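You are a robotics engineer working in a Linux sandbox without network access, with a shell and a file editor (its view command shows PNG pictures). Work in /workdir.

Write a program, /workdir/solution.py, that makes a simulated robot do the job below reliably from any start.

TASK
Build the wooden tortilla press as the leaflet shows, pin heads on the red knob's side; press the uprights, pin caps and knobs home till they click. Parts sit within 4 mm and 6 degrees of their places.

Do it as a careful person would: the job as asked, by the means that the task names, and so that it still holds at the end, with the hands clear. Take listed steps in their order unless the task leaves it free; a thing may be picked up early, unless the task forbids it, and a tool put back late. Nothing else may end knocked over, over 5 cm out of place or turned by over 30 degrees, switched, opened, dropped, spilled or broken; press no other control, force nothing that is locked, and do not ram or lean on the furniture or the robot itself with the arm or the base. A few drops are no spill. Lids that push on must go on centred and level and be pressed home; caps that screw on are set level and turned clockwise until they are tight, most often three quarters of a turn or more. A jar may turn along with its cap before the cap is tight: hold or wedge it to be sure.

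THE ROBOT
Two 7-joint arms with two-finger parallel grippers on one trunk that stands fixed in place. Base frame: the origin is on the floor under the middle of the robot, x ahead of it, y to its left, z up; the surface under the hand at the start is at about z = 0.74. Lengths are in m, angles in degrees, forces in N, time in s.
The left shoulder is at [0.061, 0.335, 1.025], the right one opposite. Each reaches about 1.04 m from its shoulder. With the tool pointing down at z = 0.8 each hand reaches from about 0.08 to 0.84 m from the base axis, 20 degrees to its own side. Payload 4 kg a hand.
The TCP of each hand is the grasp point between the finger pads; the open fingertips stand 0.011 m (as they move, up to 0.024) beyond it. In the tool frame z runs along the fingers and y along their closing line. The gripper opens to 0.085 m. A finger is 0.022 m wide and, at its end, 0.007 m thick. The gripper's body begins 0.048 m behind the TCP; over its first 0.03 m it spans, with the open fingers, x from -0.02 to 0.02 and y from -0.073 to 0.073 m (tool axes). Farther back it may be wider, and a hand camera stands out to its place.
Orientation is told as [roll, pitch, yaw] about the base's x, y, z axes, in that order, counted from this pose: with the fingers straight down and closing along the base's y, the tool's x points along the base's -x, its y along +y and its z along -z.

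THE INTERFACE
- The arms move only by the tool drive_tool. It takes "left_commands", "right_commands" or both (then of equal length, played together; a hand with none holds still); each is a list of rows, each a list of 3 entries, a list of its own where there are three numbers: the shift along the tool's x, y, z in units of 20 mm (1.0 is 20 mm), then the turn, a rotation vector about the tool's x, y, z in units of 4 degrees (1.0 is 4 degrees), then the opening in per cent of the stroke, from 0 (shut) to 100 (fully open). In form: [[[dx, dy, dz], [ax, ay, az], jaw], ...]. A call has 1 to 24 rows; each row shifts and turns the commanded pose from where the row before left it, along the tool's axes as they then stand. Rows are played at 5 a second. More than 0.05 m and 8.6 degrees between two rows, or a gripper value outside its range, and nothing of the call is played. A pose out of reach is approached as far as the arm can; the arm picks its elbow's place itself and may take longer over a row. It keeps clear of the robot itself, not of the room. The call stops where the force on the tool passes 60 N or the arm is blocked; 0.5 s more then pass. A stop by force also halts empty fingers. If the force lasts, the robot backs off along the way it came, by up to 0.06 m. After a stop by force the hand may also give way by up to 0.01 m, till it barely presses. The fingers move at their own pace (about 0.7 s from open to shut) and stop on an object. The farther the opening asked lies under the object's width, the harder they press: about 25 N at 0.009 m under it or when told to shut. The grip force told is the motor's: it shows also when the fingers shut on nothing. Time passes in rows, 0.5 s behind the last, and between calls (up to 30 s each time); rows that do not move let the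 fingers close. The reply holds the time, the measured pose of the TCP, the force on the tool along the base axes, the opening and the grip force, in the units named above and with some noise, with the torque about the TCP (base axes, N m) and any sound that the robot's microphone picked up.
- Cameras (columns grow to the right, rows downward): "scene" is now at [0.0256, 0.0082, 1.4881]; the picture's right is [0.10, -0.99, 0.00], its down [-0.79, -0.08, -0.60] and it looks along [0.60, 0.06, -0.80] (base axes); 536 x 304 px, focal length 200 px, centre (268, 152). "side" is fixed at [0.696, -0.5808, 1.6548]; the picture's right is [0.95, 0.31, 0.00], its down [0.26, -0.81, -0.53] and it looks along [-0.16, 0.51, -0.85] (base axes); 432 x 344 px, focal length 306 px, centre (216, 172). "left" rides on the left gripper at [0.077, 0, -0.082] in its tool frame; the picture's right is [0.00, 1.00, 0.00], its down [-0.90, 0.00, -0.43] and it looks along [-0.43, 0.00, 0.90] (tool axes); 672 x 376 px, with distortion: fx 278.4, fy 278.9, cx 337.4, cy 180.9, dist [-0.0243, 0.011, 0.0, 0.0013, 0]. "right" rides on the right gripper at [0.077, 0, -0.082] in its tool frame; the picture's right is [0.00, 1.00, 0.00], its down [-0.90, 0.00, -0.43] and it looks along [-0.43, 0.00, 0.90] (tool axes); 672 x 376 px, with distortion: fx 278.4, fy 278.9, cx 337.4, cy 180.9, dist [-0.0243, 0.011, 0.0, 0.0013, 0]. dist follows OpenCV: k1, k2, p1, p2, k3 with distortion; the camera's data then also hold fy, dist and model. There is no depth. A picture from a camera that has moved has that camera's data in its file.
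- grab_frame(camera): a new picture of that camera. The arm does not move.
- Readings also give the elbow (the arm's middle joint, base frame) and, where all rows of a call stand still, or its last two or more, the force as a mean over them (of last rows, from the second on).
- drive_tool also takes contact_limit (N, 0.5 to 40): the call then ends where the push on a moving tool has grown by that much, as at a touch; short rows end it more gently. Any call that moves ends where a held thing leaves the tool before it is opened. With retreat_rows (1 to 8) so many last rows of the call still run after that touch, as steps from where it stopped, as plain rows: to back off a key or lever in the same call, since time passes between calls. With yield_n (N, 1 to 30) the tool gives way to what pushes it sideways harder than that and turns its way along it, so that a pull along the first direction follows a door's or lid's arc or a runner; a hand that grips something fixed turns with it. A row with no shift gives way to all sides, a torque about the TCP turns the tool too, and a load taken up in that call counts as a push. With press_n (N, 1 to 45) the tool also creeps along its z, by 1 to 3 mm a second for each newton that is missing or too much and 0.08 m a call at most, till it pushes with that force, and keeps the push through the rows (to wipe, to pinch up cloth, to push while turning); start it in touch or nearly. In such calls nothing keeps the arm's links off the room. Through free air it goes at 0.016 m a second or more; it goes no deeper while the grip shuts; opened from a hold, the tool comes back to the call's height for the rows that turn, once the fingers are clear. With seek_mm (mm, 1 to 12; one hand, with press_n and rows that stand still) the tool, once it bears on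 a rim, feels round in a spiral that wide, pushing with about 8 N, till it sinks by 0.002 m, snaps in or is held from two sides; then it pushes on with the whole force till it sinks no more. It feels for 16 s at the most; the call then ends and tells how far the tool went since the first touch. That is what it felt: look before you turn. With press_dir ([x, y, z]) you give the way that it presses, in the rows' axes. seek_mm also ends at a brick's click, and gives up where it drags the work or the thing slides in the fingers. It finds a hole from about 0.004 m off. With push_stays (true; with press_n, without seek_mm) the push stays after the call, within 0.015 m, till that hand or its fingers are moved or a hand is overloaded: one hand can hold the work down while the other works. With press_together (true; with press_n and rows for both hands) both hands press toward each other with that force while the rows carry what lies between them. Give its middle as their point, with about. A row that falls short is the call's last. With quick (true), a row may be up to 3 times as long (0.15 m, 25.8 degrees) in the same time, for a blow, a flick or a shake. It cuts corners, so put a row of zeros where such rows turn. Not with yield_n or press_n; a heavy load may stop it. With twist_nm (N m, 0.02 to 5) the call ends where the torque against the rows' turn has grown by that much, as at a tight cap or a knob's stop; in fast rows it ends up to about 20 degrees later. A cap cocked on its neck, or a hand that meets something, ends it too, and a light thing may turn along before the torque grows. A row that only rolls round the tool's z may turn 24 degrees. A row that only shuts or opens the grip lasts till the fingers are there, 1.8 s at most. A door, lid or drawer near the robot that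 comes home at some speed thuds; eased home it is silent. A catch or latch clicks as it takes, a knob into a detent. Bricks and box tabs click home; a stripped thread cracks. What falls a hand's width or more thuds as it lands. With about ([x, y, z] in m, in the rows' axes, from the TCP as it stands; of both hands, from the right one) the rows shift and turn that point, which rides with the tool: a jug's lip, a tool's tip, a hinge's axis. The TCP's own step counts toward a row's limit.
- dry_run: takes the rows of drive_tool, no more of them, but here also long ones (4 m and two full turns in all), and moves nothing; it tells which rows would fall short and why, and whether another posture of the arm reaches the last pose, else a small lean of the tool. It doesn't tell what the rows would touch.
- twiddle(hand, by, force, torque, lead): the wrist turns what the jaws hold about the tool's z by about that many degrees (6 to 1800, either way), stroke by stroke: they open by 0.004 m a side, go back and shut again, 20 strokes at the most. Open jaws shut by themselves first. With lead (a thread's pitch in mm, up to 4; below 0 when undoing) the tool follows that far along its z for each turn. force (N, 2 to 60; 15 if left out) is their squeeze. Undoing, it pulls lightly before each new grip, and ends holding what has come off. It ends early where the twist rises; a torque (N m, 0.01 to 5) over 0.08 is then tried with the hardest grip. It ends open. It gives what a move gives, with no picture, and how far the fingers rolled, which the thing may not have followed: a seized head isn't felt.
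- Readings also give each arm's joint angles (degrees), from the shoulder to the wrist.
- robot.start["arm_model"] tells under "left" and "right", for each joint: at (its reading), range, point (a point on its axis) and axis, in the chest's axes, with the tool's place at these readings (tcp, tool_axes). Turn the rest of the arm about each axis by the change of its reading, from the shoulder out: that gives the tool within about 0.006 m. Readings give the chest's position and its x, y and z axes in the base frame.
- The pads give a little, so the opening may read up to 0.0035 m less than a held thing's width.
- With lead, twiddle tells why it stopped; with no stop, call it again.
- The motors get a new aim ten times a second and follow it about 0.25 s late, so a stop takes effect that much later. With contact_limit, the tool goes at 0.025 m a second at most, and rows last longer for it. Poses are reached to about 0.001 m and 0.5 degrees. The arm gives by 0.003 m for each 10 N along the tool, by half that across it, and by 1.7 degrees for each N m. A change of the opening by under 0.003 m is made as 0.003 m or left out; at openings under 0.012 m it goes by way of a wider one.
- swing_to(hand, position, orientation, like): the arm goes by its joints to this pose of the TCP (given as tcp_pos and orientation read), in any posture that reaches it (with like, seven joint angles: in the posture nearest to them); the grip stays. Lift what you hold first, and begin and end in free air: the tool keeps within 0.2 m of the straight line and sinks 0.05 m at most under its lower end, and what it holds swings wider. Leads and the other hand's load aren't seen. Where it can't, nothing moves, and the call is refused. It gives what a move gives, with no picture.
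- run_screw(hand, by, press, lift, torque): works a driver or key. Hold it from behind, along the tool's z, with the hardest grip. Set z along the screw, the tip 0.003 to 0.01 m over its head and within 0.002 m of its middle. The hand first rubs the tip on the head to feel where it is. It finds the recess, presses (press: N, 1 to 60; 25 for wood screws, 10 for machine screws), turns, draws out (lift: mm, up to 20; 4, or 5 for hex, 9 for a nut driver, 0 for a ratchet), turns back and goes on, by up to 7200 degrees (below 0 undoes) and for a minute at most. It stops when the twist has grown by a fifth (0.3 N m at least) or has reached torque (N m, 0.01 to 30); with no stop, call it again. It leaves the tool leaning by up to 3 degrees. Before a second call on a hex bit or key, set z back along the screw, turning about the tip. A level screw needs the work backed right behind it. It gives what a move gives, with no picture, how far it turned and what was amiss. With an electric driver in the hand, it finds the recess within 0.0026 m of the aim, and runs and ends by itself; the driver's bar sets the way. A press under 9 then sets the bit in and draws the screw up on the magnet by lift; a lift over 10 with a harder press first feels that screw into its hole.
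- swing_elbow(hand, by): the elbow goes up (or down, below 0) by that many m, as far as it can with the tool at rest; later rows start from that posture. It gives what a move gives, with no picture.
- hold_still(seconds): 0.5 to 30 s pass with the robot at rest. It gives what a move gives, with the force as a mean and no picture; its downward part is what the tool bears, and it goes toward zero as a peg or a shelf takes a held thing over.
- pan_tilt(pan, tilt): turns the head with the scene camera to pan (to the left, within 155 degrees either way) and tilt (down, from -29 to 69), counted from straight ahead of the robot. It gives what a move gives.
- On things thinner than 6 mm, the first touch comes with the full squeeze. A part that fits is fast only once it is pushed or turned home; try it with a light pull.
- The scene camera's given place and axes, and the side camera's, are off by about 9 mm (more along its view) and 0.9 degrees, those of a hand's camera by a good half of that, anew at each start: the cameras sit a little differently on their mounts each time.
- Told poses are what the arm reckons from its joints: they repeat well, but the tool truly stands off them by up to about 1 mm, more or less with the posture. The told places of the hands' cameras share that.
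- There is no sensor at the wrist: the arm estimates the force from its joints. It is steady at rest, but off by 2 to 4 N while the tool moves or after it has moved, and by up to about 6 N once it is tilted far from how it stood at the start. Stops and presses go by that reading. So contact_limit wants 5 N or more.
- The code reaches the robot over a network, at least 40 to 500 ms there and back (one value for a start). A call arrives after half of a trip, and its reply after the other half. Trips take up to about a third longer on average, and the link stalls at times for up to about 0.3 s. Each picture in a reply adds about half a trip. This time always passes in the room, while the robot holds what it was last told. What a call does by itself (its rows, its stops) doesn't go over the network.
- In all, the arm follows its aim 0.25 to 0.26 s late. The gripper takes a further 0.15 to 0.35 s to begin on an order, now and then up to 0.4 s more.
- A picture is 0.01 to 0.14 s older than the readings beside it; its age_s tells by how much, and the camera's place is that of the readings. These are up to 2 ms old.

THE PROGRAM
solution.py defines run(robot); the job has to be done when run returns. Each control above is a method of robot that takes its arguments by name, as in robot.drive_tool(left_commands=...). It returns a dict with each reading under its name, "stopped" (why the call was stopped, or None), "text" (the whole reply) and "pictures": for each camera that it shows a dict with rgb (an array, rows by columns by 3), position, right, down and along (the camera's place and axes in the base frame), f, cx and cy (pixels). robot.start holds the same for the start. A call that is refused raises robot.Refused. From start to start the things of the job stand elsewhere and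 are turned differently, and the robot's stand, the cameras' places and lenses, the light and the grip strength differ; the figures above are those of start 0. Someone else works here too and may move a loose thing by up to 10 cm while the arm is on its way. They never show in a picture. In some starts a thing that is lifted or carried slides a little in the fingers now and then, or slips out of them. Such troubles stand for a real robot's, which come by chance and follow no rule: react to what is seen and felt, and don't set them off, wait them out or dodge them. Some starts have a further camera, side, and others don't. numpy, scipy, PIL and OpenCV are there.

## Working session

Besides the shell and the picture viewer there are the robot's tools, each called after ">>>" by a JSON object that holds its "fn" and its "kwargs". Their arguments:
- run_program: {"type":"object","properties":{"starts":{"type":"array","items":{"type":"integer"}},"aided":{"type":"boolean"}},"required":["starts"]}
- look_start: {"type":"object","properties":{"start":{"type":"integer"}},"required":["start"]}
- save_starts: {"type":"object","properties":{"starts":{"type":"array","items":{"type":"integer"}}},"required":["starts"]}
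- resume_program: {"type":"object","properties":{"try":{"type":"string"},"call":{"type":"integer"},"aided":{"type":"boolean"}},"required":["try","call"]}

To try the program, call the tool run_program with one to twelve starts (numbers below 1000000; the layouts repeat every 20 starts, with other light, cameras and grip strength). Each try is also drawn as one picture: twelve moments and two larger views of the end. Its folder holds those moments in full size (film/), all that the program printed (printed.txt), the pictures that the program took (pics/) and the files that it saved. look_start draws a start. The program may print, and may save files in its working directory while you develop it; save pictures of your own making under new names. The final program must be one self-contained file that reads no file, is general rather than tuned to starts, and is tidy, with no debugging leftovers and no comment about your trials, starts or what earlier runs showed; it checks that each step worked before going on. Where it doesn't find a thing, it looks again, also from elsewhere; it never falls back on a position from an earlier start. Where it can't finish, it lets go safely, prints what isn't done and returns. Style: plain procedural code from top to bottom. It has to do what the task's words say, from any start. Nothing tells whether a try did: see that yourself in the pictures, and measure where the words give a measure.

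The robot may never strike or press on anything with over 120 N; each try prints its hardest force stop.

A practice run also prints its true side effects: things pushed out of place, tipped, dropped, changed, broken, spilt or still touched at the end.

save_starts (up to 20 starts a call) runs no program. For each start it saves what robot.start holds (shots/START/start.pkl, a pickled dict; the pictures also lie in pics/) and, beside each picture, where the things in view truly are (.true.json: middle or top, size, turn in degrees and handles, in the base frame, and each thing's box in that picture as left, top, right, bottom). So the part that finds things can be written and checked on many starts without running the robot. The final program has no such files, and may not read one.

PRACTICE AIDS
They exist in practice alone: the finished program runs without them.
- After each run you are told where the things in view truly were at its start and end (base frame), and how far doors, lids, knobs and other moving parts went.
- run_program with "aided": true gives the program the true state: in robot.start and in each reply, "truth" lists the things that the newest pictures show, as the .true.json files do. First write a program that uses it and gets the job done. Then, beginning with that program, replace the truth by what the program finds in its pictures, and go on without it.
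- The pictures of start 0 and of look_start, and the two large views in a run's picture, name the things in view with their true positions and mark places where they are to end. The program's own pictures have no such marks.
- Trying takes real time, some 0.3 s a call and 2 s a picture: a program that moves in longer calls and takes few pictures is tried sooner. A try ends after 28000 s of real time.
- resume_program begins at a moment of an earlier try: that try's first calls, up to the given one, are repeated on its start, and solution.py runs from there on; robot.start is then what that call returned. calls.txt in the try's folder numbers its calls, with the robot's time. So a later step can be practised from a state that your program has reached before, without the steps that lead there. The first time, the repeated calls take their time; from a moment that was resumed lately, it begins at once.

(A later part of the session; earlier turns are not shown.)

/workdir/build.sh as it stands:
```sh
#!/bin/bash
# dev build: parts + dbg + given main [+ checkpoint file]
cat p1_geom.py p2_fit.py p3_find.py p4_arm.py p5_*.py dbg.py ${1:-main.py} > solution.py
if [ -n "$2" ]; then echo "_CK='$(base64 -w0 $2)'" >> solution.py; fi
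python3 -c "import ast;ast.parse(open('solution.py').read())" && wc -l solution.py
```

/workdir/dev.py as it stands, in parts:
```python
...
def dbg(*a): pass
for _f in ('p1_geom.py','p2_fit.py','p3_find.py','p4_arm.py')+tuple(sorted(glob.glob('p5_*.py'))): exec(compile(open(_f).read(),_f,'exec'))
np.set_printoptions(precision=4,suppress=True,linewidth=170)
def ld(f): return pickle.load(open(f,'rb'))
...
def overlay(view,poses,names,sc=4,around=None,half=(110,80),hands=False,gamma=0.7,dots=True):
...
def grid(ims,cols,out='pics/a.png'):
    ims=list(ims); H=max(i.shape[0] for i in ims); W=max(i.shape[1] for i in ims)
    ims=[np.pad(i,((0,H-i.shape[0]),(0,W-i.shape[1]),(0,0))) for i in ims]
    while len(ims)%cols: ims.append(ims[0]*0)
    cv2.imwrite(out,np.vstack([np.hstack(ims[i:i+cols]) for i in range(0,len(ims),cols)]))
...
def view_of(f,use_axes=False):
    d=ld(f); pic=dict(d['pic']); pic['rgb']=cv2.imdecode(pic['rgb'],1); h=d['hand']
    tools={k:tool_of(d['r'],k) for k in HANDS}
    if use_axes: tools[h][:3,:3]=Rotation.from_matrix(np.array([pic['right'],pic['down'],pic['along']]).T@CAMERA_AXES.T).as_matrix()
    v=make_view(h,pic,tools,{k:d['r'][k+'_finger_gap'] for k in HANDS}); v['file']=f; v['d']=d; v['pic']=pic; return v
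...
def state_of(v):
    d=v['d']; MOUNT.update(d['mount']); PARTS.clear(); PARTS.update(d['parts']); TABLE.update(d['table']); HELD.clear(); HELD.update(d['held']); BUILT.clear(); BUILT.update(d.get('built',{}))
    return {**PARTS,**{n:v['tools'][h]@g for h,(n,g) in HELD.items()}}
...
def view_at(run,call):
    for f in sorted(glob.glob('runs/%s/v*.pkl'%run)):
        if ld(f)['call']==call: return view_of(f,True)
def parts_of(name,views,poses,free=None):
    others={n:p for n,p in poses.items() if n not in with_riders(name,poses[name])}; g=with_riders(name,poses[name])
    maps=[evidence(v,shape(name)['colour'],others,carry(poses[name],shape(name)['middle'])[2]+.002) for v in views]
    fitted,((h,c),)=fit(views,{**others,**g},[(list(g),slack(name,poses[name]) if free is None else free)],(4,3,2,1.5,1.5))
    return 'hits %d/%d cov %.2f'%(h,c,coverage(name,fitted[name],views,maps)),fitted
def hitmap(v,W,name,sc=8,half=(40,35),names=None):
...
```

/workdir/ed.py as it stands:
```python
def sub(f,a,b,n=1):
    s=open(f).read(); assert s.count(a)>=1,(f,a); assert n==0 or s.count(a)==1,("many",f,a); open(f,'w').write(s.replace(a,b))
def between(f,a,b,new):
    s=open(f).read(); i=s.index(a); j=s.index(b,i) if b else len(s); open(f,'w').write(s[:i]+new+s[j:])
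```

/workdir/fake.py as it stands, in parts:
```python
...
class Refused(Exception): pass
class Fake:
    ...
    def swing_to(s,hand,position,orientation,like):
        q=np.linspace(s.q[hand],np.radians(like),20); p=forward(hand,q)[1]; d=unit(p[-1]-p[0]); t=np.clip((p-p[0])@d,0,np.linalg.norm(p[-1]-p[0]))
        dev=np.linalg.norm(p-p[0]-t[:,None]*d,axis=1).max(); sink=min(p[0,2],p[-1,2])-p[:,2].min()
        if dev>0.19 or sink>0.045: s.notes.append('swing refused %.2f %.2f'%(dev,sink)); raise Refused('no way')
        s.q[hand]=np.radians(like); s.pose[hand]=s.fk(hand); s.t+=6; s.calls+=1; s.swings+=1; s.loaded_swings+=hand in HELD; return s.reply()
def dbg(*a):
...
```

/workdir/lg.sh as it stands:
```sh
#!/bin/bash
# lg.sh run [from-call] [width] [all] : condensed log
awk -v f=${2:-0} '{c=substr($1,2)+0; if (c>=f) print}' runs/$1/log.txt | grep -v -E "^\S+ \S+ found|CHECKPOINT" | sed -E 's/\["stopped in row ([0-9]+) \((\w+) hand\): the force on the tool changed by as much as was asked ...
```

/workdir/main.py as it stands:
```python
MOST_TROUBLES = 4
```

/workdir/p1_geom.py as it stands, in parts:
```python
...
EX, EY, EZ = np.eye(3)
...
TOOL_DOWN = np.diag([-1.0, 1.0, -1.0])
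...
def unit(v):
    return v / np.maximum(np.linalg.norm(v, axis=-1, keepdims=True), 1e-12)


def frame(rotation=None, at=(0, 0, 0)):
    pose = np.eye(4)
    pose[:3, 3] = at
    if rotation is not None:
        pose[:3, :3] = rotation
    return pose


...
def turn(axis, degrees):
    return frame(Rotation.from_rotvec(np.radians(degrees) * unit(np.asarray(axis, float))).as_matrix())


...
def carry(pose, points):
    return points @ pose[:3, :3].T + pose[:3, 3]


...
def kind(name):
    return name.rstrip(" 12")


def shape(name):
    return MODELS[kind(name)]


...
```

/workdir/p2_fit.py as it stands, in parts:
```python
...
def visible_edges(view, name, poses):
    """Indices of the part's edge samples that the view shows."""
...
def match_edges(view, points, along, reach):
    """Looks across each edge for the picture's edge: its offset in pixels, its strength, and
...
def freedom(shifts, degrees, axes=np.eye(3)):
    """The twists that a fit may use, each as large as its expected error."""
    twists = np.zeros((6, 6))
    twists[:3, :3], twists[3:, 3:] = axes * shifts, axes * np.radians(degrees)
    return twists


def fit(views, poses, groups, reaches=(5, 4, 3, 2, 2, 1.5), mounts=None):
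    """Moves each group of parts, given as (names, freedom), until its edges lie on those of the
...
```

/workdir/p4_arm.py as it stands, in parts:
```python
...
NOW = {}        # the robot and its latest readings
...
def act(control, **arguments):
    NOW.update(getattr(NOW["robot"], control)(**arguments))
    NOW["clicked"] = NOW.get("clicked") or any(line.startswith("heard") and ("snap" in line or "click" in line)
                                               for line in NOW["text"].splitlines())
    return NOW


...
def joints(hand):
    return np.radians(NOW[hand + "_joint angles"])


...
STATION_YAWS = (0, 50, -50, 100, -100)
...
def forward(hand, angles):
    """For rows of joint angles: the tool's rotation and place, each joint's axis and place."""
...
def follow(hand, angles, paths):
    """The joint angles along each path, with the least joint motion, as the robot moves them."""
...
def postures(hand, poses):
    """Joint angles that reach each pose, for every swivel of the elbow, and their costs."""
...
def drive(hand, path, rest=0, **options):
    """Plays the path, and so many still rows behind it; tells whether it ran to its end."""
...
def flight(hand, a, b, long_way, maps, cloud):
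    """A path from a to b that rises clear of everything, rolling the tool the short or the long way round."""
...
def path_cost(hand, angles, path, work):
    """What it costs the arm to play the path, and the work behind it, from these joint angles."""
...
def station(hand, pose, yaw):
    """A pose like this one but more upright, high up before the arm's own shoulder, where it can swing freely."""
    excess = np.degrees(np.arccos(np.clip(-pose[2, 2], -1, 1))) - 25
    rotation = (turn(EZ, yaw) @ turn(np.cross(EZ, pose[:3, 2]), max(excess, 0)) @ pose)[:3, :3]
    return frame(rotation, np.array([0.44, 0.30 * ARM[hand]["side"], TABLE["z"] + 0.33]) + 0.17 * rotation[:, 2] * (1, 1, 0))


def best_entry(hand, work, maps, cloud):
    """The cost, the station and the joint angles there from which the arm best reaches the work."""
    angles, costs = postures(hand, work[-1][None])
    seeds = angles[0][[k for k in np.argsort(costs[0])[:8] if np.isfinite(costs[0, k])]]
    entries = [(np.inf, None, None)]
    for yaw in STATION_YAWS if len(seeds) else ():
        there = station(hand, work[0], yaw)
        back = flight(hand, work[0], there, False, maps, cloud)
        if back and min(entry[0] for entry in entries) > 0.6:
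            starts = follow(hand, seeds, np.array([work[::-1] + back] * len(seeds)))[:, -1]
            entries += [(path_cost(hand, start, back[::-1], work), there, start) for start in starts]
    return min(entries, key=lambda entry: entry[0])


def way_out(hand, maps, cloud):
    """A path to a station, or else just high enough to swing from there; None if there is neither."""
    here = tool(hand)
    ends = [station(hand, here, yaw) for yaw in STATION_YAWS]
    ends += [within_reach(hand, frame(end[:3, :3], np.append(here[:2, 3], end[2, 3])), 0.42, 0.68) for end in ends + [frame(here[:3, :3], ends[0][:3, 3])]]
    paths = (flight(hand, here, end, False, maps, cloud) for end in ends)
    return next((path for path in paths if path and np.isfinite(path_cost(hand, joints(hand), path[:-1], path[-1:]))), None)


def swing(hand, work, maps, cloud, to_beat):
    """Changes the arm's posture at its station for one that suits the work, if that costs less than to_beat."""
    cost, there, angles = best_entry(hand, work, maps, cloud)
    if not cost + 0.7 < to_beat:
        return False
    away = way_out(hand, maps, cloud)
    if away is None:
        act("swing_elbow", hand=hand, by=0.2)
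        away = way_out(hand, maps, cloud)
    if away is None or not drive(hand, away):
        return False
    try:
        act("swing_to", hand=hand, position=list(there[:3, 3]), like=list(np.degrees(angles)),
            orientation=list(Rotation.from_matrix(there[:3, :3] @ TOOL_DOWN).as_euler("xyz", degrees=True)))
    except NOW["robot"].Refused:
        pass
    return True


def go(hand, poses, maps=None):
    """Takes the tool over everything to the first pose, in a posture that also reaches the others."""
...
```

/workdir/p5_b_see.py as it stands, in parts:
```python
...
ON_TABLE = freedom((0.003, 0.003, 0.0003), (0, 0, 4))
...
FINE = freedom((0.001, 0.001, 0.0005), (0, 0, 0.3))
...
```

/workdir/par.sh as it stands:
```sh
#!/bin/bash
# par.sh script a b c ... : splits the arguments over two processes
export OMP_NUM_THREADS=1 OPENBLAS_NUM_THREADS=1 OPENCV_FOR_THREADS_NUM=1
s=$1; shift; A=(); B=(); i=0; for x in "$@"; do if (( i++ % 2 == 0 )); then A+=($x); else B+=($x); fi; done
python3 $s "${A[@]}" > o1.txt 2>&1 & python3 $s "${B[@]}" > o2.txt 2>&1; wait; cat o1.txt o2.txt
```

```bash
cd /workdir && cat > e.py <<'EOF'
from ed import *
f='p4_arm.py'
between(f,'def best_entry(','def way_out(','''def entries(hand, work, maps, cloud):
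    """The costs, stations and joint angles from which the arm reaches the work, best first."""
    angles, costs = postures(hand, work[-1][None])
    seeds = angles[0][[k for k in np.argsort(costs[0])[:8] if np.isfinite(costs[0, k])]]
    found = []
    for yaw in STATION_YAWS if len(seeds) else ():
        there = station(hand, work[0], yaw)
        back = flight(hand, work[0], there, False, maps, cloud)
        if back and sum(entry[0] < 0.6 for entry in found) < 4:
            starts = follow(hand, seeds, np.array([work[::-1] + back] * len(seeds)))[:, -1]
            found += [(path_cost(hand, start, back[::-1], work), there, start) for start in starts]
    return sorted(found, key=lambda entry: entry[0])


''')
between(f,'def swing(','def go(','''def swing_to(hand, angles):
    rotation, place = forward(hand, angles[None])[:2]
    try:
        act("swing_to", hand=hand, position=list(place[0]), like=list(np.degrees(angles)),
            orientation=list(Rotation.from_matrix(rotation[0] @ TOOL_DOWN).as_euler("xyz", degrees=True)))
    except NOW["robot"].Refused:
        return False
    return True


def swing(hand, work, maps, cloud, to_beat):
    """Changes the arm's posture at its station for one that suits the work, if that costs less than to_beat.
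    Where the robot finds no way, other postures are tried, and then a way through the middle."""
    better = [angles for cost, _, angles in entries(hand, work, maps, cloud) if cost + 0.7 < to_beat]
    if not better:
        return False
    away = way_out(hand, maps, cloud)
    if away is None:
        act("swing_elbow", hand=hand, by=0.2)
        away = way_out(hand, maps, cloud)
    if away is None or not drive(hand, away):
        return False
    if not any(swing_to(hand, angles) for angles in better[:4]):
        halfway, costs = postures(hand, station(hand, frame(TOOL_DOWN), 0)[None] @ [turn(EZ, yaw) for yaw in range(0, 360, 30)])
        nearest = (costs + np.abs(halfway - (joints(hand) + better[0]) / 2).sum(-1)).argmin()
        if swing_to(hand, halfway.reshape(-1, 7)[nearest]):
            any(swing_to(hand, angles) for angles in better[:8])
    return True


''')
sub(f,'''            found += [(path_cost(hand, start, back[::-1], work), there, start) for start in starts]''','''            found += [(path_cost(hand, start, back[::-1], work), start) for start in starts]''')
sub(f,'''    """The costs, stations and joint angles from which the arm reaches the work, best first."""''','''    """Joint angles at a station from which the arm reaches the work, each after its cost; the best first."""''')
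sub(f,'''for cost, _, angles in entries''','''for cost, angles in entries''')
between('fake.py','        q=np.linspace(s.q[hand]','        s.q[hand]=np.radians(like); s.pose','''        if int(abs(np.sum(like)-np.degrees(s.q[hand]).sum()))%4==0: s.notes.append('refused'); raise Refused('no way')
''')
EOF
python3 e.py; time ./par.sh fake.py $(seq 0 19) | grep -v "^Trouble" | sed 's/drag .*\]//' | tr '\n' ' ' | sed 's/START/\nSTART/g; s/  */ /g' | cut -c1-330
```

```text
START 0 The press is built. t=618 cpu=19 calls=345 swings=5/1 | lba:0.2 rch:1.0 lch:1.5 lpl:0.4 rlo:1.6 lca:3.1 rre:0.3 rpo:0.3 DRAG rpo:1.9L rpo:0.6 rle:1.0 rsh:1.1 lca:2.8 rgr:0.2 | refused 
START 2 The press is built. t=695 cpu=26 calls=398 swings=3/1 | lba:0.2 DRAG rch:2.1L rch:0.6 DRAG rch:2.5L rch:0.6 lpl:0.7 rlo:1.8 lca:3.7 rre:0.2 rpo:2.5L rpo:0.6 DRAG rpo:2.5L rpo:0.8 rle:0.7 rsh:1.2 lca:2.8 rgr:0.2 | elbow 
START 4 The press is built. t=633 cpu=22 calls=351 swings=5/2 | lba:0.2 lch:0.5 rch:2.9L rch:0.8 lpl:0.5 rlo:1.6 lca:4.1 rre:0.3 rpo:0.3 rpo:3.0L lpo:0.9 lle:0.8 lsh:1.3 lca:2.9 rgr:0.3 
START 6 The press is built. t=660 cpu=22 calls=372 swings=1/0 | lba:0.1 rch:3.0 rch:3.1L rch:0.8 lpl:0.5 llo:2.7L llo:1.3 rca:3.4 lre:0.1 rpo:0.5 rpo:5.8L lpo:2.1 lle:0.9 lsh:2.6L lsh:1.2 rca:2.9 lgr:0.2 
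START 8 The press is built. t=663 cpu=26 calls=366 swings=4/3 | rch:2.5L lch:0.9 DRAG rch:2.6L lch:1.2 lpl:0.4 rlo:1.8 rca:3.7 lre:0.2 lpo:0.4 rpo:2.5L lpo:1.1 lle:0.5 lsh:1.2 rca:2.8 lgr:0.3 | refused 
START 10 The press is built. t=626 cpu=27 calls=347 swings=2/1 | rch:2.3L rch:0.9 rch:4.4L rch:0.7 lpl:0.6 rlo:1.1 lca:3.0 rre:0.2 rpo:0.2 rpo:3.8L rpo:0.9 lle:2.6 lsh:0.7 lca:2.8 rgr:0.4 | refused 
START 12 The press is built. t=623 cpu=24 calls=345 swings=4/1 | lba:0.1 lch:0.2 rch:3.4L rch:1.5 lpl:0.6 rlo:1.6 lca:3.1 rre:0.2 rpo:0.2 rpo:4.0L rpo:0.9 lle:0.7 lsh:1.3 lca:2.8 lgr:0.2 | refused 
START 14 The press is built. t=613 cpu=23 calls=345 swings=4/3 | DRAG rch:1.1 DRAG rch:2.1 lpl:0.5 rlo:1.5 lca:3.0 rre:0.2 rpo:0.3 rpo:2.9L lpo:1.3 lle:0.6 lsh:1.3 lca:2.8 rgr:0.2 | refused 
START 16 The press is built. t=664 cpu=27 calls=372 swings=7/1 | lba:0.2 rch:3.0L rch:0.7 DRAG rch:2.2L rch:0.9 lpl:0.5 rlo:1.6 lca:3.4 rre:0.2 rpo:0.3 rpo:2.9L lpo:1.0 lle:0.8 lsh:1.3 lca:2.8 rgr:0.3 | refused 
START 18 The press is built. t=647 cpu=24 calls=372 swings=2/0 | DRAG lch:1.9L lch:0.6 DRAG rch:2.4L rch:1.0 lpl:0.7 rlo:1.7 lca:2.9 rre:0.2 rpo:0.2 DRAG rpo:1.9L rpo:0.7 rle:0.4 rsh:1.2 lca:2.9 rgr:0.2 
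START 1 The press is built. t=699 cpu=24 calls=386 swings=3/0 | lba:0.1 lch:3.7L lch:0.8 DRAG rch:4.4L lch:1.0 lpl:0.6 llo:1.8 rca:3.1 lre:0.3 DRAG rpo:0.9 DRAG lpo:2.6 lle:0.5 lsh:1.2 rca:2.6 lgr:0.2 | refused 
START 3 The press is built. t=618 cpu=30 calls=352 swings=1/0 | lch:0.5 DRAG lch:2.6L lch:0.9 lpl:0.6 rlo:1.7 rca:5.5L rca:3.7 lre:0.2 rpo:0.3 DRAG rpo:1.2 lle:0.5 lsh:1.2 rca:2.7 rgr:0.3 
START 5 The press is built. t=590 cpu=26 calls=334 swings=4/1 | rch:2.1L rch:0.5 rch:2.4L rch:0.7 lpl:0.5 rlo:1.5 lca:3.2 lre:0.2 rpo:0.4 rpo:2.4 lle:0.7 lsh:1.3 lca:2.7 lgr:0.2 | refused 
START 7 The press is built. t=618 cpu=29 calls=354 swings=0/0 | rch:2.2L rch:0.7 rch:2.7L rch:0.7 lpl:0.5 rlo:1.5 lca:2.9 rre:0.2 rpo:0.2 DRAG rpo:2.5L rpo:1.1 rle:0.8 rsh:1.3 lca:2.7 lgr:0.2 
START 9 The press is built. t=627 cpu=28 calls=356 swings=2/1 | DRAG lch:2.0 DRAG rch:2.3L rch:1.0 lpl:0.7 rlo:1.5 lca:2.8 rre:0.2 rpo:0.2 rpo:2.6L rpo:0.7 rle:0.6 rsh:1.2 lca:2.9 rgr:0.3 
START 11 The press is built. t=615 cpu=29 calls=349 swings=2/1 | lch:0.2 DRAG rch:1.9 lpl:0.5 rlo:1.6 lca:2.9 lre:0.2 rpo:2.5L rpo:0.9 rpo:3.4L lpo:0.9 rle:0.5 rsh:1.3 lca:2.7 rgr:0.2 
START 13 The press is built. t=593 cpu=28 calls=343 swings=0/0 | rch:1.3 rch:4.7L rch:1.0 lpl:0.5 rlo:1.6 lca:3.0 rre:0.3 rpo:2.2L rpo:0.9 rpo:3.8L rpo:0.6 rle:0.9 rsh:1.2 lca:2.7 rgr:0.2 
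START 15 The press is built. t=646 cpu=37 calls=359 swings=3/2 | lch:0.4 rch:2.5L rch:0.7 lpl:0.5 rlo:1.6 lca:3.0 lre:0.3 rpo:3.2L lpo:0.8 rpo:4.0L lpo:1.1 lle:0.6 rsh:1.3 lca:2.9 rgr:0.3 | refused 
START 17 The press is built. t=611 cpu=19 calls=344 swings=0/0 | lba:0.1 lch:2.7L lch:0.8 lch:1.2 lpl:0.5 llo:1.4 rca:3.1 lre:0.3 lpo:0.6 DRAG rpo:2.7 lle:0.8 lsh:1.2 rca:2.7 lgr:0.2 
START 19 The press is built. t=629 cpu=22 calls=355 swings=4/1 | lba:0.2 rch:3.2L rch:0.7 DRAG rch:0.7 rpl:0.8 rlo:1.5 rca:3.4 lre:0.2 rpo:1.8 rpo:3.3L lpo:1.0 rle:0.5 rsh:1.3 rca:2.7 rgr:0.2 | elbow | refused 
real	4m42.881s
user	8m45.928s
sys	0m2.119s
```

```bash
cd /workdir && ./build.sh main.py; ls runs/018_start2 | grep -v "^v\|^ck"; cat runs/018_start2/printed.txt | tail -3
```

```text
2155 solution.py
calls.txt
film
film.png
log.txt
pics
printed.txt
solution.py
The press is built.
```

>>> {"fn": "run_program", "kwargs": {"starts": [1,3,5,6], "aided": true}}

```text
start 1: the program ran to its end; ended at 1293 s after 869 calls; force stops 0; side effects: none; picture: runs/020_start1/film.png
truly, at the start (base frame, m): tortilla press base middle [0.675, 0.103, 0.756], turned 97.0 degrees; long pin middle [0.62, -0.238, 0.802], turned -90.0 degrees; short pin middle [0.62, -0.295, 0.79], turned -90.0 degrees; press plate middle [0.651, 0.424, 0.769], turned 7.0 degrees; press lever middle [0.606, 0.282, 0.765], turned -88.0 degrees; hinge cheek middle [0.718, -0.056, 0.749], turned -165.0 degrees; hinge cheek middle [0.791, -0.179, 0.749], turned 109.0 degrees; lever post middle [0.794, -0.087, 0.749], turned -90.0 degrees; lever post middle [0.753, -0.3, 0.749], turned 94.0 degrees; pin cap middle [0.62, -0.182, 0.776], turned -90.0 degrees; pin cap middle [0.62, -0.125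, 0.776], turned -90.0 degrees; small red knob middle [0.555, -0.155, 0.782], turned -90.0 degrees; large green knob middle [0.555, -0.26, 0.786], turned -90.0 degrees; socket block middle [0.625, -0.21, 0.754], turned -90.0 degrees; parts board middle [0.603, 0.387, 0.743], turned -88.0 degrees
truly, at the end (base frame, m): tortilla press base middle [0.613, 0.103, 0.756], turned 96.0 degrees; long pin middle [0.504, 0.092, 0.791], turned 6.0 degrees; short pin middle [0.722, 0.116, 0.831], turned 6.0 degrees; press plate middle [0.593, 0.099, 0.795], turned 96.0 degrees; press lever middle [0.605, 0.102, 0.838], turned 96.0 degrees; hinge cheek middle [0.507, 0.057, 0.782], turned 96.0 degrees; hinge cheek middle [0.5, 0.125, 0.782], turned 96.0 degrees; lever post middle [0.72, 0.137, 0.802], turned 96.0 degrees; lever post middle [0.725, 0.093, 0.802], turned -83.0 degrees; pin cap middle [0.727, 0.075, 0.831], turned -174.0 degrees; pin cap middle [0.509, 0.039, 0.791], turned -174.0 degrees; small red knob middle [0.665, 0.165, 0.807], turned -23.0 degrees; large green knob middle [0.496, 0.09, 0.863], turned -83.0 degrees
Trouble: the red knob isn't where it was
Trouble: the post 1 doesn't go into its place
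The press is built.

start 3: the program ran to its end; ended at 1311 s after 743 calls; force stops 0; side effects: none; picture: runs/020_start3/film.png
truly, at the start (base frame, m): tortilla press base middle [0.5, -0.058, 0.756], turned 81.0 degrees; long pin middle [0.461, -0.332, 0.802], turned -91.0 degrees; short pin middle [0.46, -0.389, 0.79], turned -91.0 degrees; press plate middle [0.459, 0.315, 0.769], turned -84.0 degrees; press lever middle [0.473, 0.176, 0.765], turned -84.0 degrees; hinge cheek middle [0.602, -0.279, 0.768], turned 60.0 degrees; hinge cheek middle [0.6, -0.235, 0.749], turned 103.0 degrees; lever post middle [0.601, -0.334, 0.749], turned -72.0 degrees; lever post middle [0.535, -0.39, 0.798], turned -91.0 degrees; pin cap middle [0.461, -0.276, 0.776], turned -91.0 degrees; pin cap middle [0.462, -0.219, 0.776], turned -91.0 degrees; small red knob middle [0.397, -0.249, 0.782], turned -91.0 degrees; large green knob middle [0.396, -0.354, 0.786], turned -91.0 degrees; socket block middle [0.466, -0.304, 0.754], turned -91.0 degrees; parts board middle [0.462, 0.28, 0.743], turned -84.0 degrees; leaflet middle [0.822, -0.054, 0.873], turned -89.0 degrees
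truly, at the end (base frame, m): tortilla press base middle [0.503, -0.058, 0.756], turned 81.0 degrees; long pin middle [0.394, -0.039, 0.791], turned -9.0 degrees; short pin middle [0.612, -0.074, 0.832], turned -9.0 degrees; press plate middle [0.483, -0.054, 0.795], turned 81.0 degrees; press lever middle [0.495, -0.057, 0.838], turned 80.0 degrees; hinge cheek middle [0.4, -0.006, 0.782], turned 80.0 degrees; hinge cheek middle [0.389, -0.073, 0.782], turned 81.0 degrees; lever post middle [0.608, -0.097, 0.802], turned -99.0 degrees; lever post middle [0.615, -0.054, 0.802], turned -99.0 degrees; pin cap middle [0.605, -0.115, 0.832], turned -9.0 degrees; pin cap middle [0.386, -0.092, 0.791], turned -9.0 degrees; small red knob middle [0.569, -0.008, 0.807], turned -54.0 degrees; large green knob middle [0.387, -0.039, 0.863], turned -68.0 degrees; mill spindle middle [0.595, 0.548, 0.838], turned -90.0 degrees; socket block middle [0.466, -0.304, 0.754], turned -91.0 degrees; spindle block middle [0.595, 0.57, 0.758], turned -90.0 degrees
Trouble: the cap 1 isn't in its place
The press is built.

start 5: the program ran to its end; ended at 1013 s after 695 calls; force stops 0; side effects: none; picture: runs/020_start5/film.png
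truly, at the start (base frame, m): tortilla press base middle [0.521, -0.005, 0.756], turned -96.0 degrees; long pin middle [0.475, -0.293, 0.802], turned -92.0 degrees; short pin middle [0.473, -0.35, 0.79], turned -92.0 degrees; press plate middle [0.465, 0.342, 0.769], turned -83.0 degrees; press lever middle [0.518, 0.161, 0.763], turned -95.0 degrees; hinge cheek middle [0.62, -0.163, 0.749], turned 22.0 degrees; hinge cheek middle [0.643, -0.219, 0.758], turned -91.0 degrees; lever post middle [0.615, -0.341, 0.749], turned -117.0 degrees; lever post middle [0.548, -0.352, 0.798], turned -92.0 degrees; pin cap middle [0.476, -0.237, 0.776], turned -92.0 degrees; pin cap middle [0.478, -0.18, 0.776], turned -92.0 degrees; small red knob middle [0.412, -0.208, 0.782], turned -92.0 degrees; large green knob middle [0.409, -0.313, 0.786], turned -92.0 degrees; socket block middle [0.481, -0.265, 0.754], turned -92.0 degrees; parts board middle [0.469, 0.307, 0.743], turned -83.0 degrees; leaflet middle [0.829, 0.061, 0.873], turned -98.0 degrees
truly, at the end (base frame, m): tortilla press base middle [0.522, -0.002, 0.756], turned -97.0 degrees; long pin middle [0.631, -0.016, 0.792], turned 174.0 degrees; short pin middle [0.412, 0.01, 0.831], turned 173.0 degrees; press plate middle [0.543, -0.004, 0.795], turned -97.0 degrees; press lever middle [0.53, -0.005, 0.838], turned -98.0 degrees; hinge cheek middle [0.627, -0.049, 0.782], turned -97.0 degrees; hinge cheek middle [0.635, 0.019, 0.782], turned -97.0 degrees; lever post middle [0.41, -0.01, 0.802], turned -96.0 degrees; lever post middle [0.415, 0.033, 0.802], turned -96.0 degrees; pin cap middle [0.418, 0.051, 0.831], turned -7.0 degrees; pin cap middle [0.638, 0.037, 0.791], turned 173.0 degrees; small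 red knob middle [0.459, -0.053, 0.808], turned -98.0 degrees; large green knob middle [0.638, -0.02, 0.863], turned -100.0 degrees; mill spindle middle [0.595, 0.598, 0.838], turned -90.0 degrees; parts board middle [0.469, 0.307, 0.743], turned -83.0 degrees
The press is built.

start 6: the program ran to its end; ended at 1223 s after 818 calls; force stops 0; side effects: none; picture: runs/020_start6/film.png
truly, at the start (base frame, m): tortilla press base middle [0.661, 0.07, 0.756], turned 5.0 degrees; long pin middle [0.62, -0.238, 0.802], turned -90.0 degrees; short pin middle [0.62, -0.295, 0.79], turned -90.0 degrees; press plate middle [0.543, 0.41, 0.769], turned -83.0 degrees; press lever middle [0.624, 0.265, 0.765], turned -90.0 degrees; hinge cheek middle [0.779, -0.113, 0.749], turned 32.0 degrees; hinge cheek middle [0.781, -0.177, 0.749], turned -156.0 degrees; lever post middle [0.763, -0.273, 0.749], turned 107.0 degrees; lever post middle [0.695, -0.295, 0.798], turned -90.0 degrees; pin cap middle [0.62, -0.182, 0.776], turned -90.0 degrees; pin cap middle [0.62, -0.125, 0.776], turned -90.0 degrees; small red knob middle [0.555, -0.155, 0.782], turned -90.0 degrees; large green knob middle [0.555, -0.26, 0.786], turned -90.0 degrees; parts board middle [0.625, 0.37, 0.743], turned -90.0 degrees
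truly, at the end (base frame, m): tortilla press base middle [0.598, 0.071, 0.756], turned 6.0 degrees; long pin middle [0.589, 0.18, 0.791], turned -84.0 degrees; short pin middle [0.61, -0.039, 0.831], turned -84.0 degrees; press plate middle [0.596, 0.091, 0.795], turned 6.0 degrees; press lever middle [0.597, 0.08, 0.838], turned 6.0 degrees; hinge cheek middle [0.621, 0.183, 0.782], turned -174.0 degrees; hinge cheek middle [0.553, 0.177, 0.782], turned -175.0 degrees; lever post middle [0.587, -0.041, 0.802], turned -174.0 degrees; lever post middle [0.631, -0.037, 0.802], turned 6.0 degrees; pin cap middle [0.569, -0.043, 0.831], turned 96.0 degrees; pin cap middle [0.536, 0.175, 0.791], turned 96.0 degrees; small red knob middle [0.661, 0.019, 0.807], turned -69.0 degrees; large green knob middle [0.587, 0.188, 0.863], turned -69.0 degrees
Trouble: the lever has slipped out of the fingers
The press is built.
```

```bash
cd /workdir && cat > tr.sh <<'EOF'
#!/bin/bash
# tr.sh pattern [before] : troubles with context
for d in runs/$1; do r=$(basename $d); echo "== $r"; ./lg.sh $r 0 ${3:-190} | grep -B${2:-5} TROUBLE; done
EOF
chmod +x tr.sh; ./tr.sh '020*' 7; grep -h "base check" runs/020*/log.txt | awk '{print $NF, $5}' | sort -n | head -8 | tr '\n' ';'; grep -h REFUSED runs/020*/log.txt | wc -l
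```

```text
== 020_start1
[384 572s/62] {} ['heard: snap']
[384 572s/62] squeeze 14 (([-0.8, 16.9, 2.2]), ([0.8, -6.9, -0. ]), ([0.4966, 0.1689, 0.8072])) (([-1.1, -11. , 1.7]), ([-0.8, 6.9, 0. ]), ([0.5072, 0.0197, 0.8076]))
[393 583s/63] confirm cap 1 0.5783 [1.5 0. ]
[393 583s/63] sits cap 1 [-0.2 1.3 0.7] [-0. 0.] cap 1 err [0. 1.3 0. ] tilt 90/90
[393 583s/63] STEP 5 red knob
[393 583s/64] take red knob left cost 0.3291 lean 38 38 open 0.042 False
[400 596s/65] confirm red knob 0.3695 [0.7 0.3]
[400 596s/65] TROUBLE the red knob isn't where it was
--
[527 788s/78] {'press_n': 10, 'seek_mm': 4} ['the right tool went since the first touch: [0.0054, -0.007, -0.0009]']
[527 788s/78] pressed [-7.6 -5.8 17.1] [-0.5 0.5] [1.2 5.7 7.6]
[528 789s/78] {'contact_limit': 7} [touch 3]
[528 789s/78] felt [-8.2 -5. 17.2] [-0.3 0.2] [-0.2 4.8 2.4]
[529 806s/78] {'press_n': 10, 'seek_mm': 4} ['the right tool went since the first touch: [-0.0001, -0.0001, -0.001]']
[529 806s/78] pressed [-10.6 -4.5 16.3] [-0.4 -0.4] [-2.1 4.9 7.4]
[531 807s/79] base check post 1 0.5459
[532 809s/79] TROUBLE the post 1 doesn't go into its place
== 020_start3
[613 1086s/97] grip cap 1 0.4644 [-0.2 -0. 0. ] [-0. 0.3 -0. ]
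[613 1086s/98] grip again cap 1 0.5805 [-2.6 -0. 3.2] [-0.1 1.7 -0. ] 1.8045
[617 1093s/98] felt [-0.2 -0.8 1.4] [0.3 0. ] [-0.1 -4.3 0.3]
[619 1094s/98] base check cap 1 0.7821
[620 1098s/98] {} ['heard: snap']
[620 1098s/98] squeeze 14 (([-1.4, 12.9, 3.2]), ([-1.1, -6.9, -0. ]), ([0.6242, -0.0067, 0.8416])) (([-4.6, -11.9, 1.7]), ([1.1, 6.9, 0. ]), ([0.6004, -0.1359, 0.8396]))
[629 1111s/99] confirm cap 1 0.4298 [0.4 0. ]
[629 1111s/99] TROUBLE the cap 1 isn't in its place
== 020_start5
== 020_start6
[547 820s/73] base check post 2 0.5054
[548 823s/73] {'press_n': 36} ['heard: snap']
[548 823s/73] pressed home [4.9 0.4 -9.7] [-2.4 -0.2] [-4.7 6. 27.8]
[553 829s/74] sits post 2 [-0.1 -0. 0.1] [0. 0.] post 2 err [-1.1 -0.3 0. ] tilt 0/0
[553 829s/74] STEP 8 lever
[553 829s/74] take lever left cost 0.8678 lean 0 1 open 0.038 False
[565 848s/74] {} ['stopped in row 3 (left hand): the held thing left the tool; the commanded pose is now the measured one']
[567 849s/74] TROUBLE the lever has slipped out of the fingers
0.4397 lever;0.4443 post;0.4632 lever;0.4716 lever;0.5054 post;0.5226 post;0.5376 lever;0.5459 post;0
```

```bash
cd /workdir && ./lg.sh 020_start1 495 170 1 | head -28; ./lg.sh 020_start1 533 170 1 | grep -E "confirm (base|post)|STEP|felt|pressed|sits|sight" | head -16; ./lg.sh 020_start6 535 170 1 | head -16
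```

```text
[498 740s/77] confirm post 1 0.8022 [0.3 0.1]
[498 740s/77] sight 74 post 1 err [1.3 -0.7 0.3] tilt 89/90 
[506 751s/77] shut 0.0359 38.4 [-0.2 1.2 -0.6]
[509 753s/77] grip post 1 0.7687 [0.5 0.5 0.3] [0.1 -0.3 -0.4]
[509 753s/77] sight 75 post 1 err [1.1 -0.5 -0.4] tilt 89/90
[509 753s/77] bring post 1 0.5199 0.044 75
[514 762s/78] grip post 1 0.8633 [0.2 -0. 0.2] [0. -0.5 0.1]
[514 762s/78] confirm base 0.7003 [0.5 0.2]
[514 762s/78] sight 76 base err [0.4 0.3 0.1] tilt 0/0 post 1 err [-0.1 0.2 -0. ] tilt 0/0
[522 771s/78] grip post 1 0.8476 [0. -0. 0.1] [-0. -0.3 0.1]
[522 771s/78] sight 77 post 1 err [-0.1 0.9 0.1] tilt 0/1
[522 771s/78] confirm base 0.6821 [0.4 0. ]
[524 774s/78] {'contact_limit': 7} [touch 4]
[524 774s/78] felt [-0.3 -0.6 18.3] [-0.4 0.2] [-0.4 3.8 2.1]
[525 776s/78] pressed [-0.2 -0.9 18.2] [-0.6 0.2] [-1.2 2. 9.6]
[526 777s/78] {'contact_limit': 7} [touch 3]
[526 777s/78] felt [-0.2 -0.6 18.2] [-0.6 -0.1] [-1.2 3.7 2.8]
[527 788s/78] {'press_n': 10, 'seek_mm': 4} ['the right tool went since the first touch: [0.0054, -0.007, -0.0009]']
[527 788s/78] pressed [-7.6 -5.8 17.1] [-0.5 0.5] [1.2 5.7 7.6]
[528 789s/78] {'contact_limit': 7} [touch 3]
[528 789s/78] felt [-8.2 -5. 17.2] [-0.3 0.2] [-0.2 4.8 2.4]
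[529 806s/78] {'press_n': 10, 'seek_mm': 4} ['the right tool went since the first touch: [-0.0001, -0.0001, -0.001]']
[529 806s/78] pressed [-10.6 -4.5 16.3] [-0.4 -0.4] [-2.1 4.9 7.4]
[531 807s/79] base check post 1 0.5459
[532 809s/79] TROUBLE the post 1 doesn't go into its place
[558 842s/81] confirm base 0.7692 [1. 0.4]
[558 842s/81] confirm block 0.8052 [0.6 0. ]
[558 842s/81] confirm board 0.7114 [0.3 0.1]
[558 842s/81] confirm base 0.7692 [1. 0.4]
[558 842s/81] confirm post 2 0.7468 [1.4 1.9]
[558 842s/81] STEP 6 post
[566 859s/83] confirm base 0.695 [0.8 0.2]
[566 859s/83] sight 84 base err [0.3 0.2 0.1] tilt 0/0 post 1 err [0.3 0.3 0.8] tilt 7/7
[574 868s/83] sight 85 post 1 err [0.1 1.1 0.8] tilt 0/2
[574 868s/83] confirm base 0.6222 [0.5 0.1]
[578 873s/83] felt [-0.6 0.1 17.9] [0.4 -0. ] [0.3 3.8 2.5]
[579 875s/83] pressed [-0.6 -0. 17.8] [0.1 -0.1] [-1.9 2.4 10.1]
[580 876s/83] felt [0.4 0.3 17.7] [-0.1 -0.3] [0.3 4.4 2.6]
[581 891s/83] pressed [4.3 -1.2 5.2] [0.2 -1. ] [-0.8 3.2 1.7]
[582 892s/83] felt [1.7 -0.5 0.2] [-0.5 -0.1] [-0.5 6.2 4.1]
[585 895s/83] pressed home [2.7 -0.5 -5.6] [-1.8 0.2] [-10.1 -0.6 32.7]
[590 902s/84] confirm base 0.691 [0.4 0.1]
[590 902s/84] sight 87 base err [-0.5 0.1 0.5] tilt 0/0 
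[590 902s/84] confirm post 1 0.8377 [0.2 0.2]
[541 813s/73] grip post 2 0.618 [0. 0. 0.] [0. -0.3 -0.1]
[541 813s/73] sight 80 post 2 err [-0.3 0.1 0.2] tilt 0/1
[541 813s/73] confirm base 0.713 [0.2 0. ]
[545 819s/73] felt [0.5 0.1 1.6] [-0.3 -0.1] [-1. 0.2 3.2]
[547 820s/73] base check post 2 0.5054
[548 823s/73] {'press_n': 36} ['heard: snap']
[548 823s/73] pressed home [4.9 0.4 -9.7] [-2.4 -0.2] [-4.7 6. 27.8]
[553 829s/74] confirm base 0.6936 [0.4 0.1]
[553 829s/74] sight 82 base err [0.1 0.3 -0.1] tilt 0/0 
[553 829s/74] confirm post 2 0.6711 [0.2 0.1]
[553 829s/74] sits post 2 [-0.1 -0. 0.1] [0. 0.] post 2 err [-1.1 -0.3 0. ] tilt 0/0
[553 829s/74] STEP 8 lever
[553 829s/74] take lever left cost 0.8678 lean 0 1 open 0.038 False
[558 837s/74] confirm lever 0.9286 [0.4 0.1]
[558 837s/74] sight 83 lever err [-1.3 -0. -0. ] tilt 0/0 
[564 847s/74] shut 0.0241 39.9 [1.6 -1.1 -1.6]
```

```bash
cd /workdir && cat > q.py <<'EOF'
import re,sys,glob,collections
Q=collections.defaultdict(list)
for f in sum((glob.glob('runs/%s/log.txt'%p) for p in sys.argv[1:]),[]):
    for l in open(f):
        m=re.match(r'\S+ \S+ (confirm|grip|base check) (?!again)([a-z ]+?)(?: [12])? (0\.\d+)',l)
        if m: Q[m[1],m[2]].append(float(m[3]))
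for k in sorted(Q): v=sorted(Q[k]); print('%-22s n=%3d med %.2f low'%(' '.join(k),len(v),v[len(v)//2]),*['%.2f'%x for x in v[:7]])
EOF
python3 q.py '017*' '018_start[124]' '020*'
```

```text
base check cap         n=  8 med 0.70 low 0.57 0.61 0.65 0.67 0.70 0.72 0.76
base check cheek       n=  8 med 0.84 low 0.55 0.82 0.83 0.84 0.84 0.89 0.89
base check green knob  n=  4 med 0.71 low 0.64 0.69 0.71 0.72
base check lever       n=  4 med 0.47 low 0.44 0.46 0.47 0.54
base check long pin    n=  4 med 0.59 low 0.59 0.59 0.59 0.67
base check plate       n=  4 med 0.71 low 0.59 0.67 0.71 0.74
base check post        n=  9 med 0.66 low 0.44 0.51 0.52 0.55 0.66 0.66 0.75
base check red knob    n=  4 med 0.67 low 0.65 0.67 0.67 0.74
base check short pin   n=  4 med 0.65 low 0.56 0.62 0.65 0.81
confirm base           n=358 med 0.74 low 0.11 0.14 0.48 0.49 0.51 0.51 0.52
confirm block          n= 34 med 0.90 low 0.28 0.32 0.43 0.55 0.60 0.75 0.81
confirm board          n= 16 med 0.88 low 0.60 0.62 0.64 0.71 0.74 0.82 0.83
confirm cap            n= 54 med 0.77 low 0.43 0.51 0.53 0.53 0.53 0.58 0.58
confirm cheek          n=117 med 0.76 low 0.48 0.58 0.66 0.66 0.68 0.68 0.68
confirm green knob     n= 31 med 0.81 low 0.36 0.54 0.55 0.57 0.61 0.62 0.63
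confirm lever          n= 54 med 0.90 low 0.57 0.57 0.64 0.72 0.75 0.76 0.77
confirm long pin       n= 37 med 0.71 low 0.20 0.31 0.41 0.49 0.51 0.52 0.56
confirm plate          n= 32 med 0.70 low 0.49 0.54 0.58 0.58 0.59 0.59 0.59
confirm post           n= 73 med 0.82 low 0.00 0.57 0.60 0.66 0.67 0.68 0.73
confirm red knob       n= 26 med 0.82 low 0.37 0.55 0.55 0.55 0.69 0.71 0.74
confirm short pin      n= 37 med 0.72 low 0.45 0.47 0.47 0.53 0.53 0.57 0.60
grip cap               n= 42 med 0.62 low 0.34 0.41 0.45 0.45 0.46 0.47 0.47
grip cheek             n= 73 med 0.66 low 0.37 0.48 0.52 0.53 0.53 0.56 0.56
grip green knob        n= 21 med 0.62 low 0.41 0.42 0.45 0.50 0.51 0.54 0.54
grip lever             n= 21 med 0.77 low 0.60 0.64 0.65 0.66 0.68 0.69 0.70
grip long pin          n= 26 med 0.69 low 0.48 0.50 0.51 0.54 0.54 0.55 0.59
grip plate             n= 24 med 0.71 low 0.37 0.60 0.67 0.67 0.68 0.68 0.68
grip post              n= 54 med 0.73 low 0.34 0.58 0.59 0.60 0.62 0.63 0.64
grip red knob          n= 21 med 0.73 low 0.47 0.50 0.53 0.56 0.62 0.66 0.68
grip short pin         n= 23 med 0.74 low 0.44 0.59 0.60 0.61 0.63 0.63 0.66
```

```bash
cd /workdir && cat > t30.py <<'EOF'
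exec(open('dev.py').read())
ims=[]
for run,call,name in (('020_start1',400,'red knob'),('020_start3',629,'cap 1'),('020_start3',613,'cap 1')):
    v=view_at(run,call); W=state_of(v); s,f=parts_of(name,[v],W,ON_TABLE if 'knob' in name else FINE); print(s)
    ims+= [hitmap(v,f,name,sc=5,half=(45,38))]
    ims+= [overlay(v,f,[],sc=5,around=carry(f[name],shape(name)['middle']),half=(45,38))]
grid(ims[::2]+ims[1::2],3)
EOF
python3 t30.py
```

```text
hits 39/84 cov 0.77
hits 23/48 cov 0.77
hits 32/42 cov 0.00
```

View /workdir/pics/a.png

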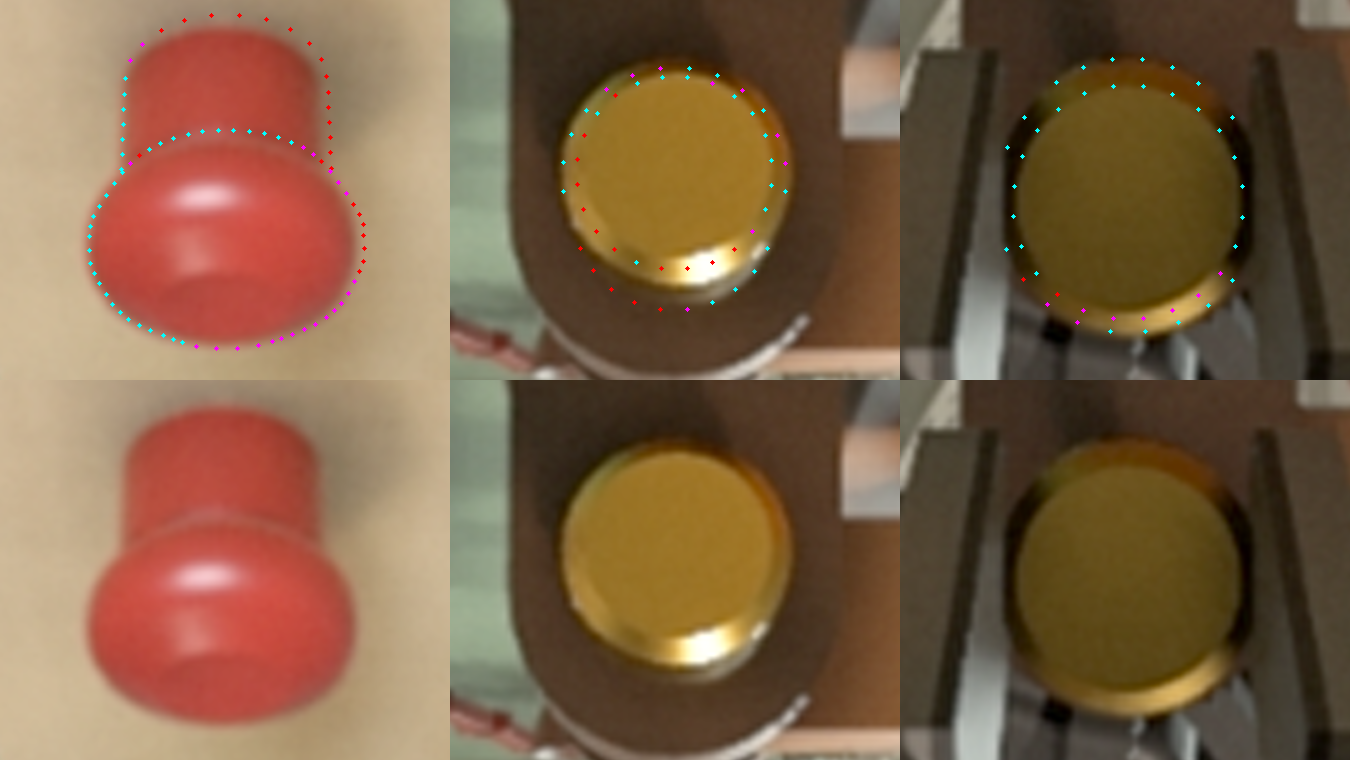

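```bash
cd /workdir && cat > t31.py <<'EOF'
exec(open('dev.py').read())
import re,collections
K=sys.argv[1:]
items=collections.defaultdict(list)
for d in sorted(glob.glob('runs/020*'))+['runs/018_start2','runs/018_start4','runs/017_start0']:
    calls={ld(f)['call']:f for f in glob.glob(d+'/v*.pkl')}
    for l in open(d+'/log.txt'):
        m=re.match(r'\[(\d+) \S+ sight \d+ +(.*)',l)
        if m and int(m[1]) in calls:
            for n in re.findall(r'(red knob|green knob|cap \d|long pin|short pin|cheek \d|post \d) err',m[2]):
                if kind(n) in K: items[kind(n)].append((calls[int(m[1])],n))
for k in K:
    R=collections.defaultdict(list)
    for f,n in items[k]:
        v=view_of(f,True); W=state_of(v)
        if n not in W: continue
        W,_=fit([v],W,[([n],freedom((.002,.002,.0003),(.5,.5,.5)))],(6,5,5,4,4,4))
        i=visible_edges(v,n,W); P=shape(n); pts=carry(W[n],P['at'][i]); off,st,ch=match_edges(v,pts,P['along'][i]@W[n][:3,:3].T,3)
        rad=unit(P['at'][i]*(1,1,0))@W[n][:3,:3].T; g=(ch*rad).sum(1); ok=(st>0.04)&(np.abs(g)>0.8*np.linalg.norm(ch,axis=1))
        for z,r,o in zip(P['at'][i][ok,2],np.linalg.norm(P['at'][i][ok,:2],axis=1),(off/g)[ok]): R[round(z*250)*4 if z>-0.003 else -50,round(r*1000)].append(o*1000)
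    print(k,len(items[k]),'; '.join('z%d r%d: %.2f (%d)'%(*z,np.median(R[z]),len(R[z])) for z in sorted(R) if len(R[z])>25))
EOF
./par.sh t31.py "red knob" "green knob" cap "long pin"
```

```text
red 0 
knob 0 
cap 56 z0 r11: -0.13 (268); z16 r9: -0.16 (970); z16 r11: -0.06 (521)
green 0 
knob 0 
long 0 
pin 0 
```

```bash
cd /workdir && export OMP_NUM_THREADS=1; python3 t31.py "red knob" > o1.txt & python3 t31.py "green knob" "long pin"; wait; cat o1.txt
```

```text
green knob 28 z0 r11: -0.13 (124); z4 r11: -0.14 (65); z8 r11: -0.13 (50); z20 r21: -0.02 (275); z24 r21: -0.00 (180); z32 r20: 0.01 (276)
long pin 36 z-50 r3: -0.10 (38); z-50 r5: -0.06 (2028); z0 r5: -0.13 (53); z0 r11: 0.01 (184); z12 r11: -0.14 (184); z16 r9: -0.13 (361)
red knob 28 z0 r11: -0.13 (214); z4 r11: -0.02 (26); z16 r11: -0.14 (48); z20 r14: -0.14 (402); z24 r12: -0.08 (136); z24 r14: -0.27 (377)
```

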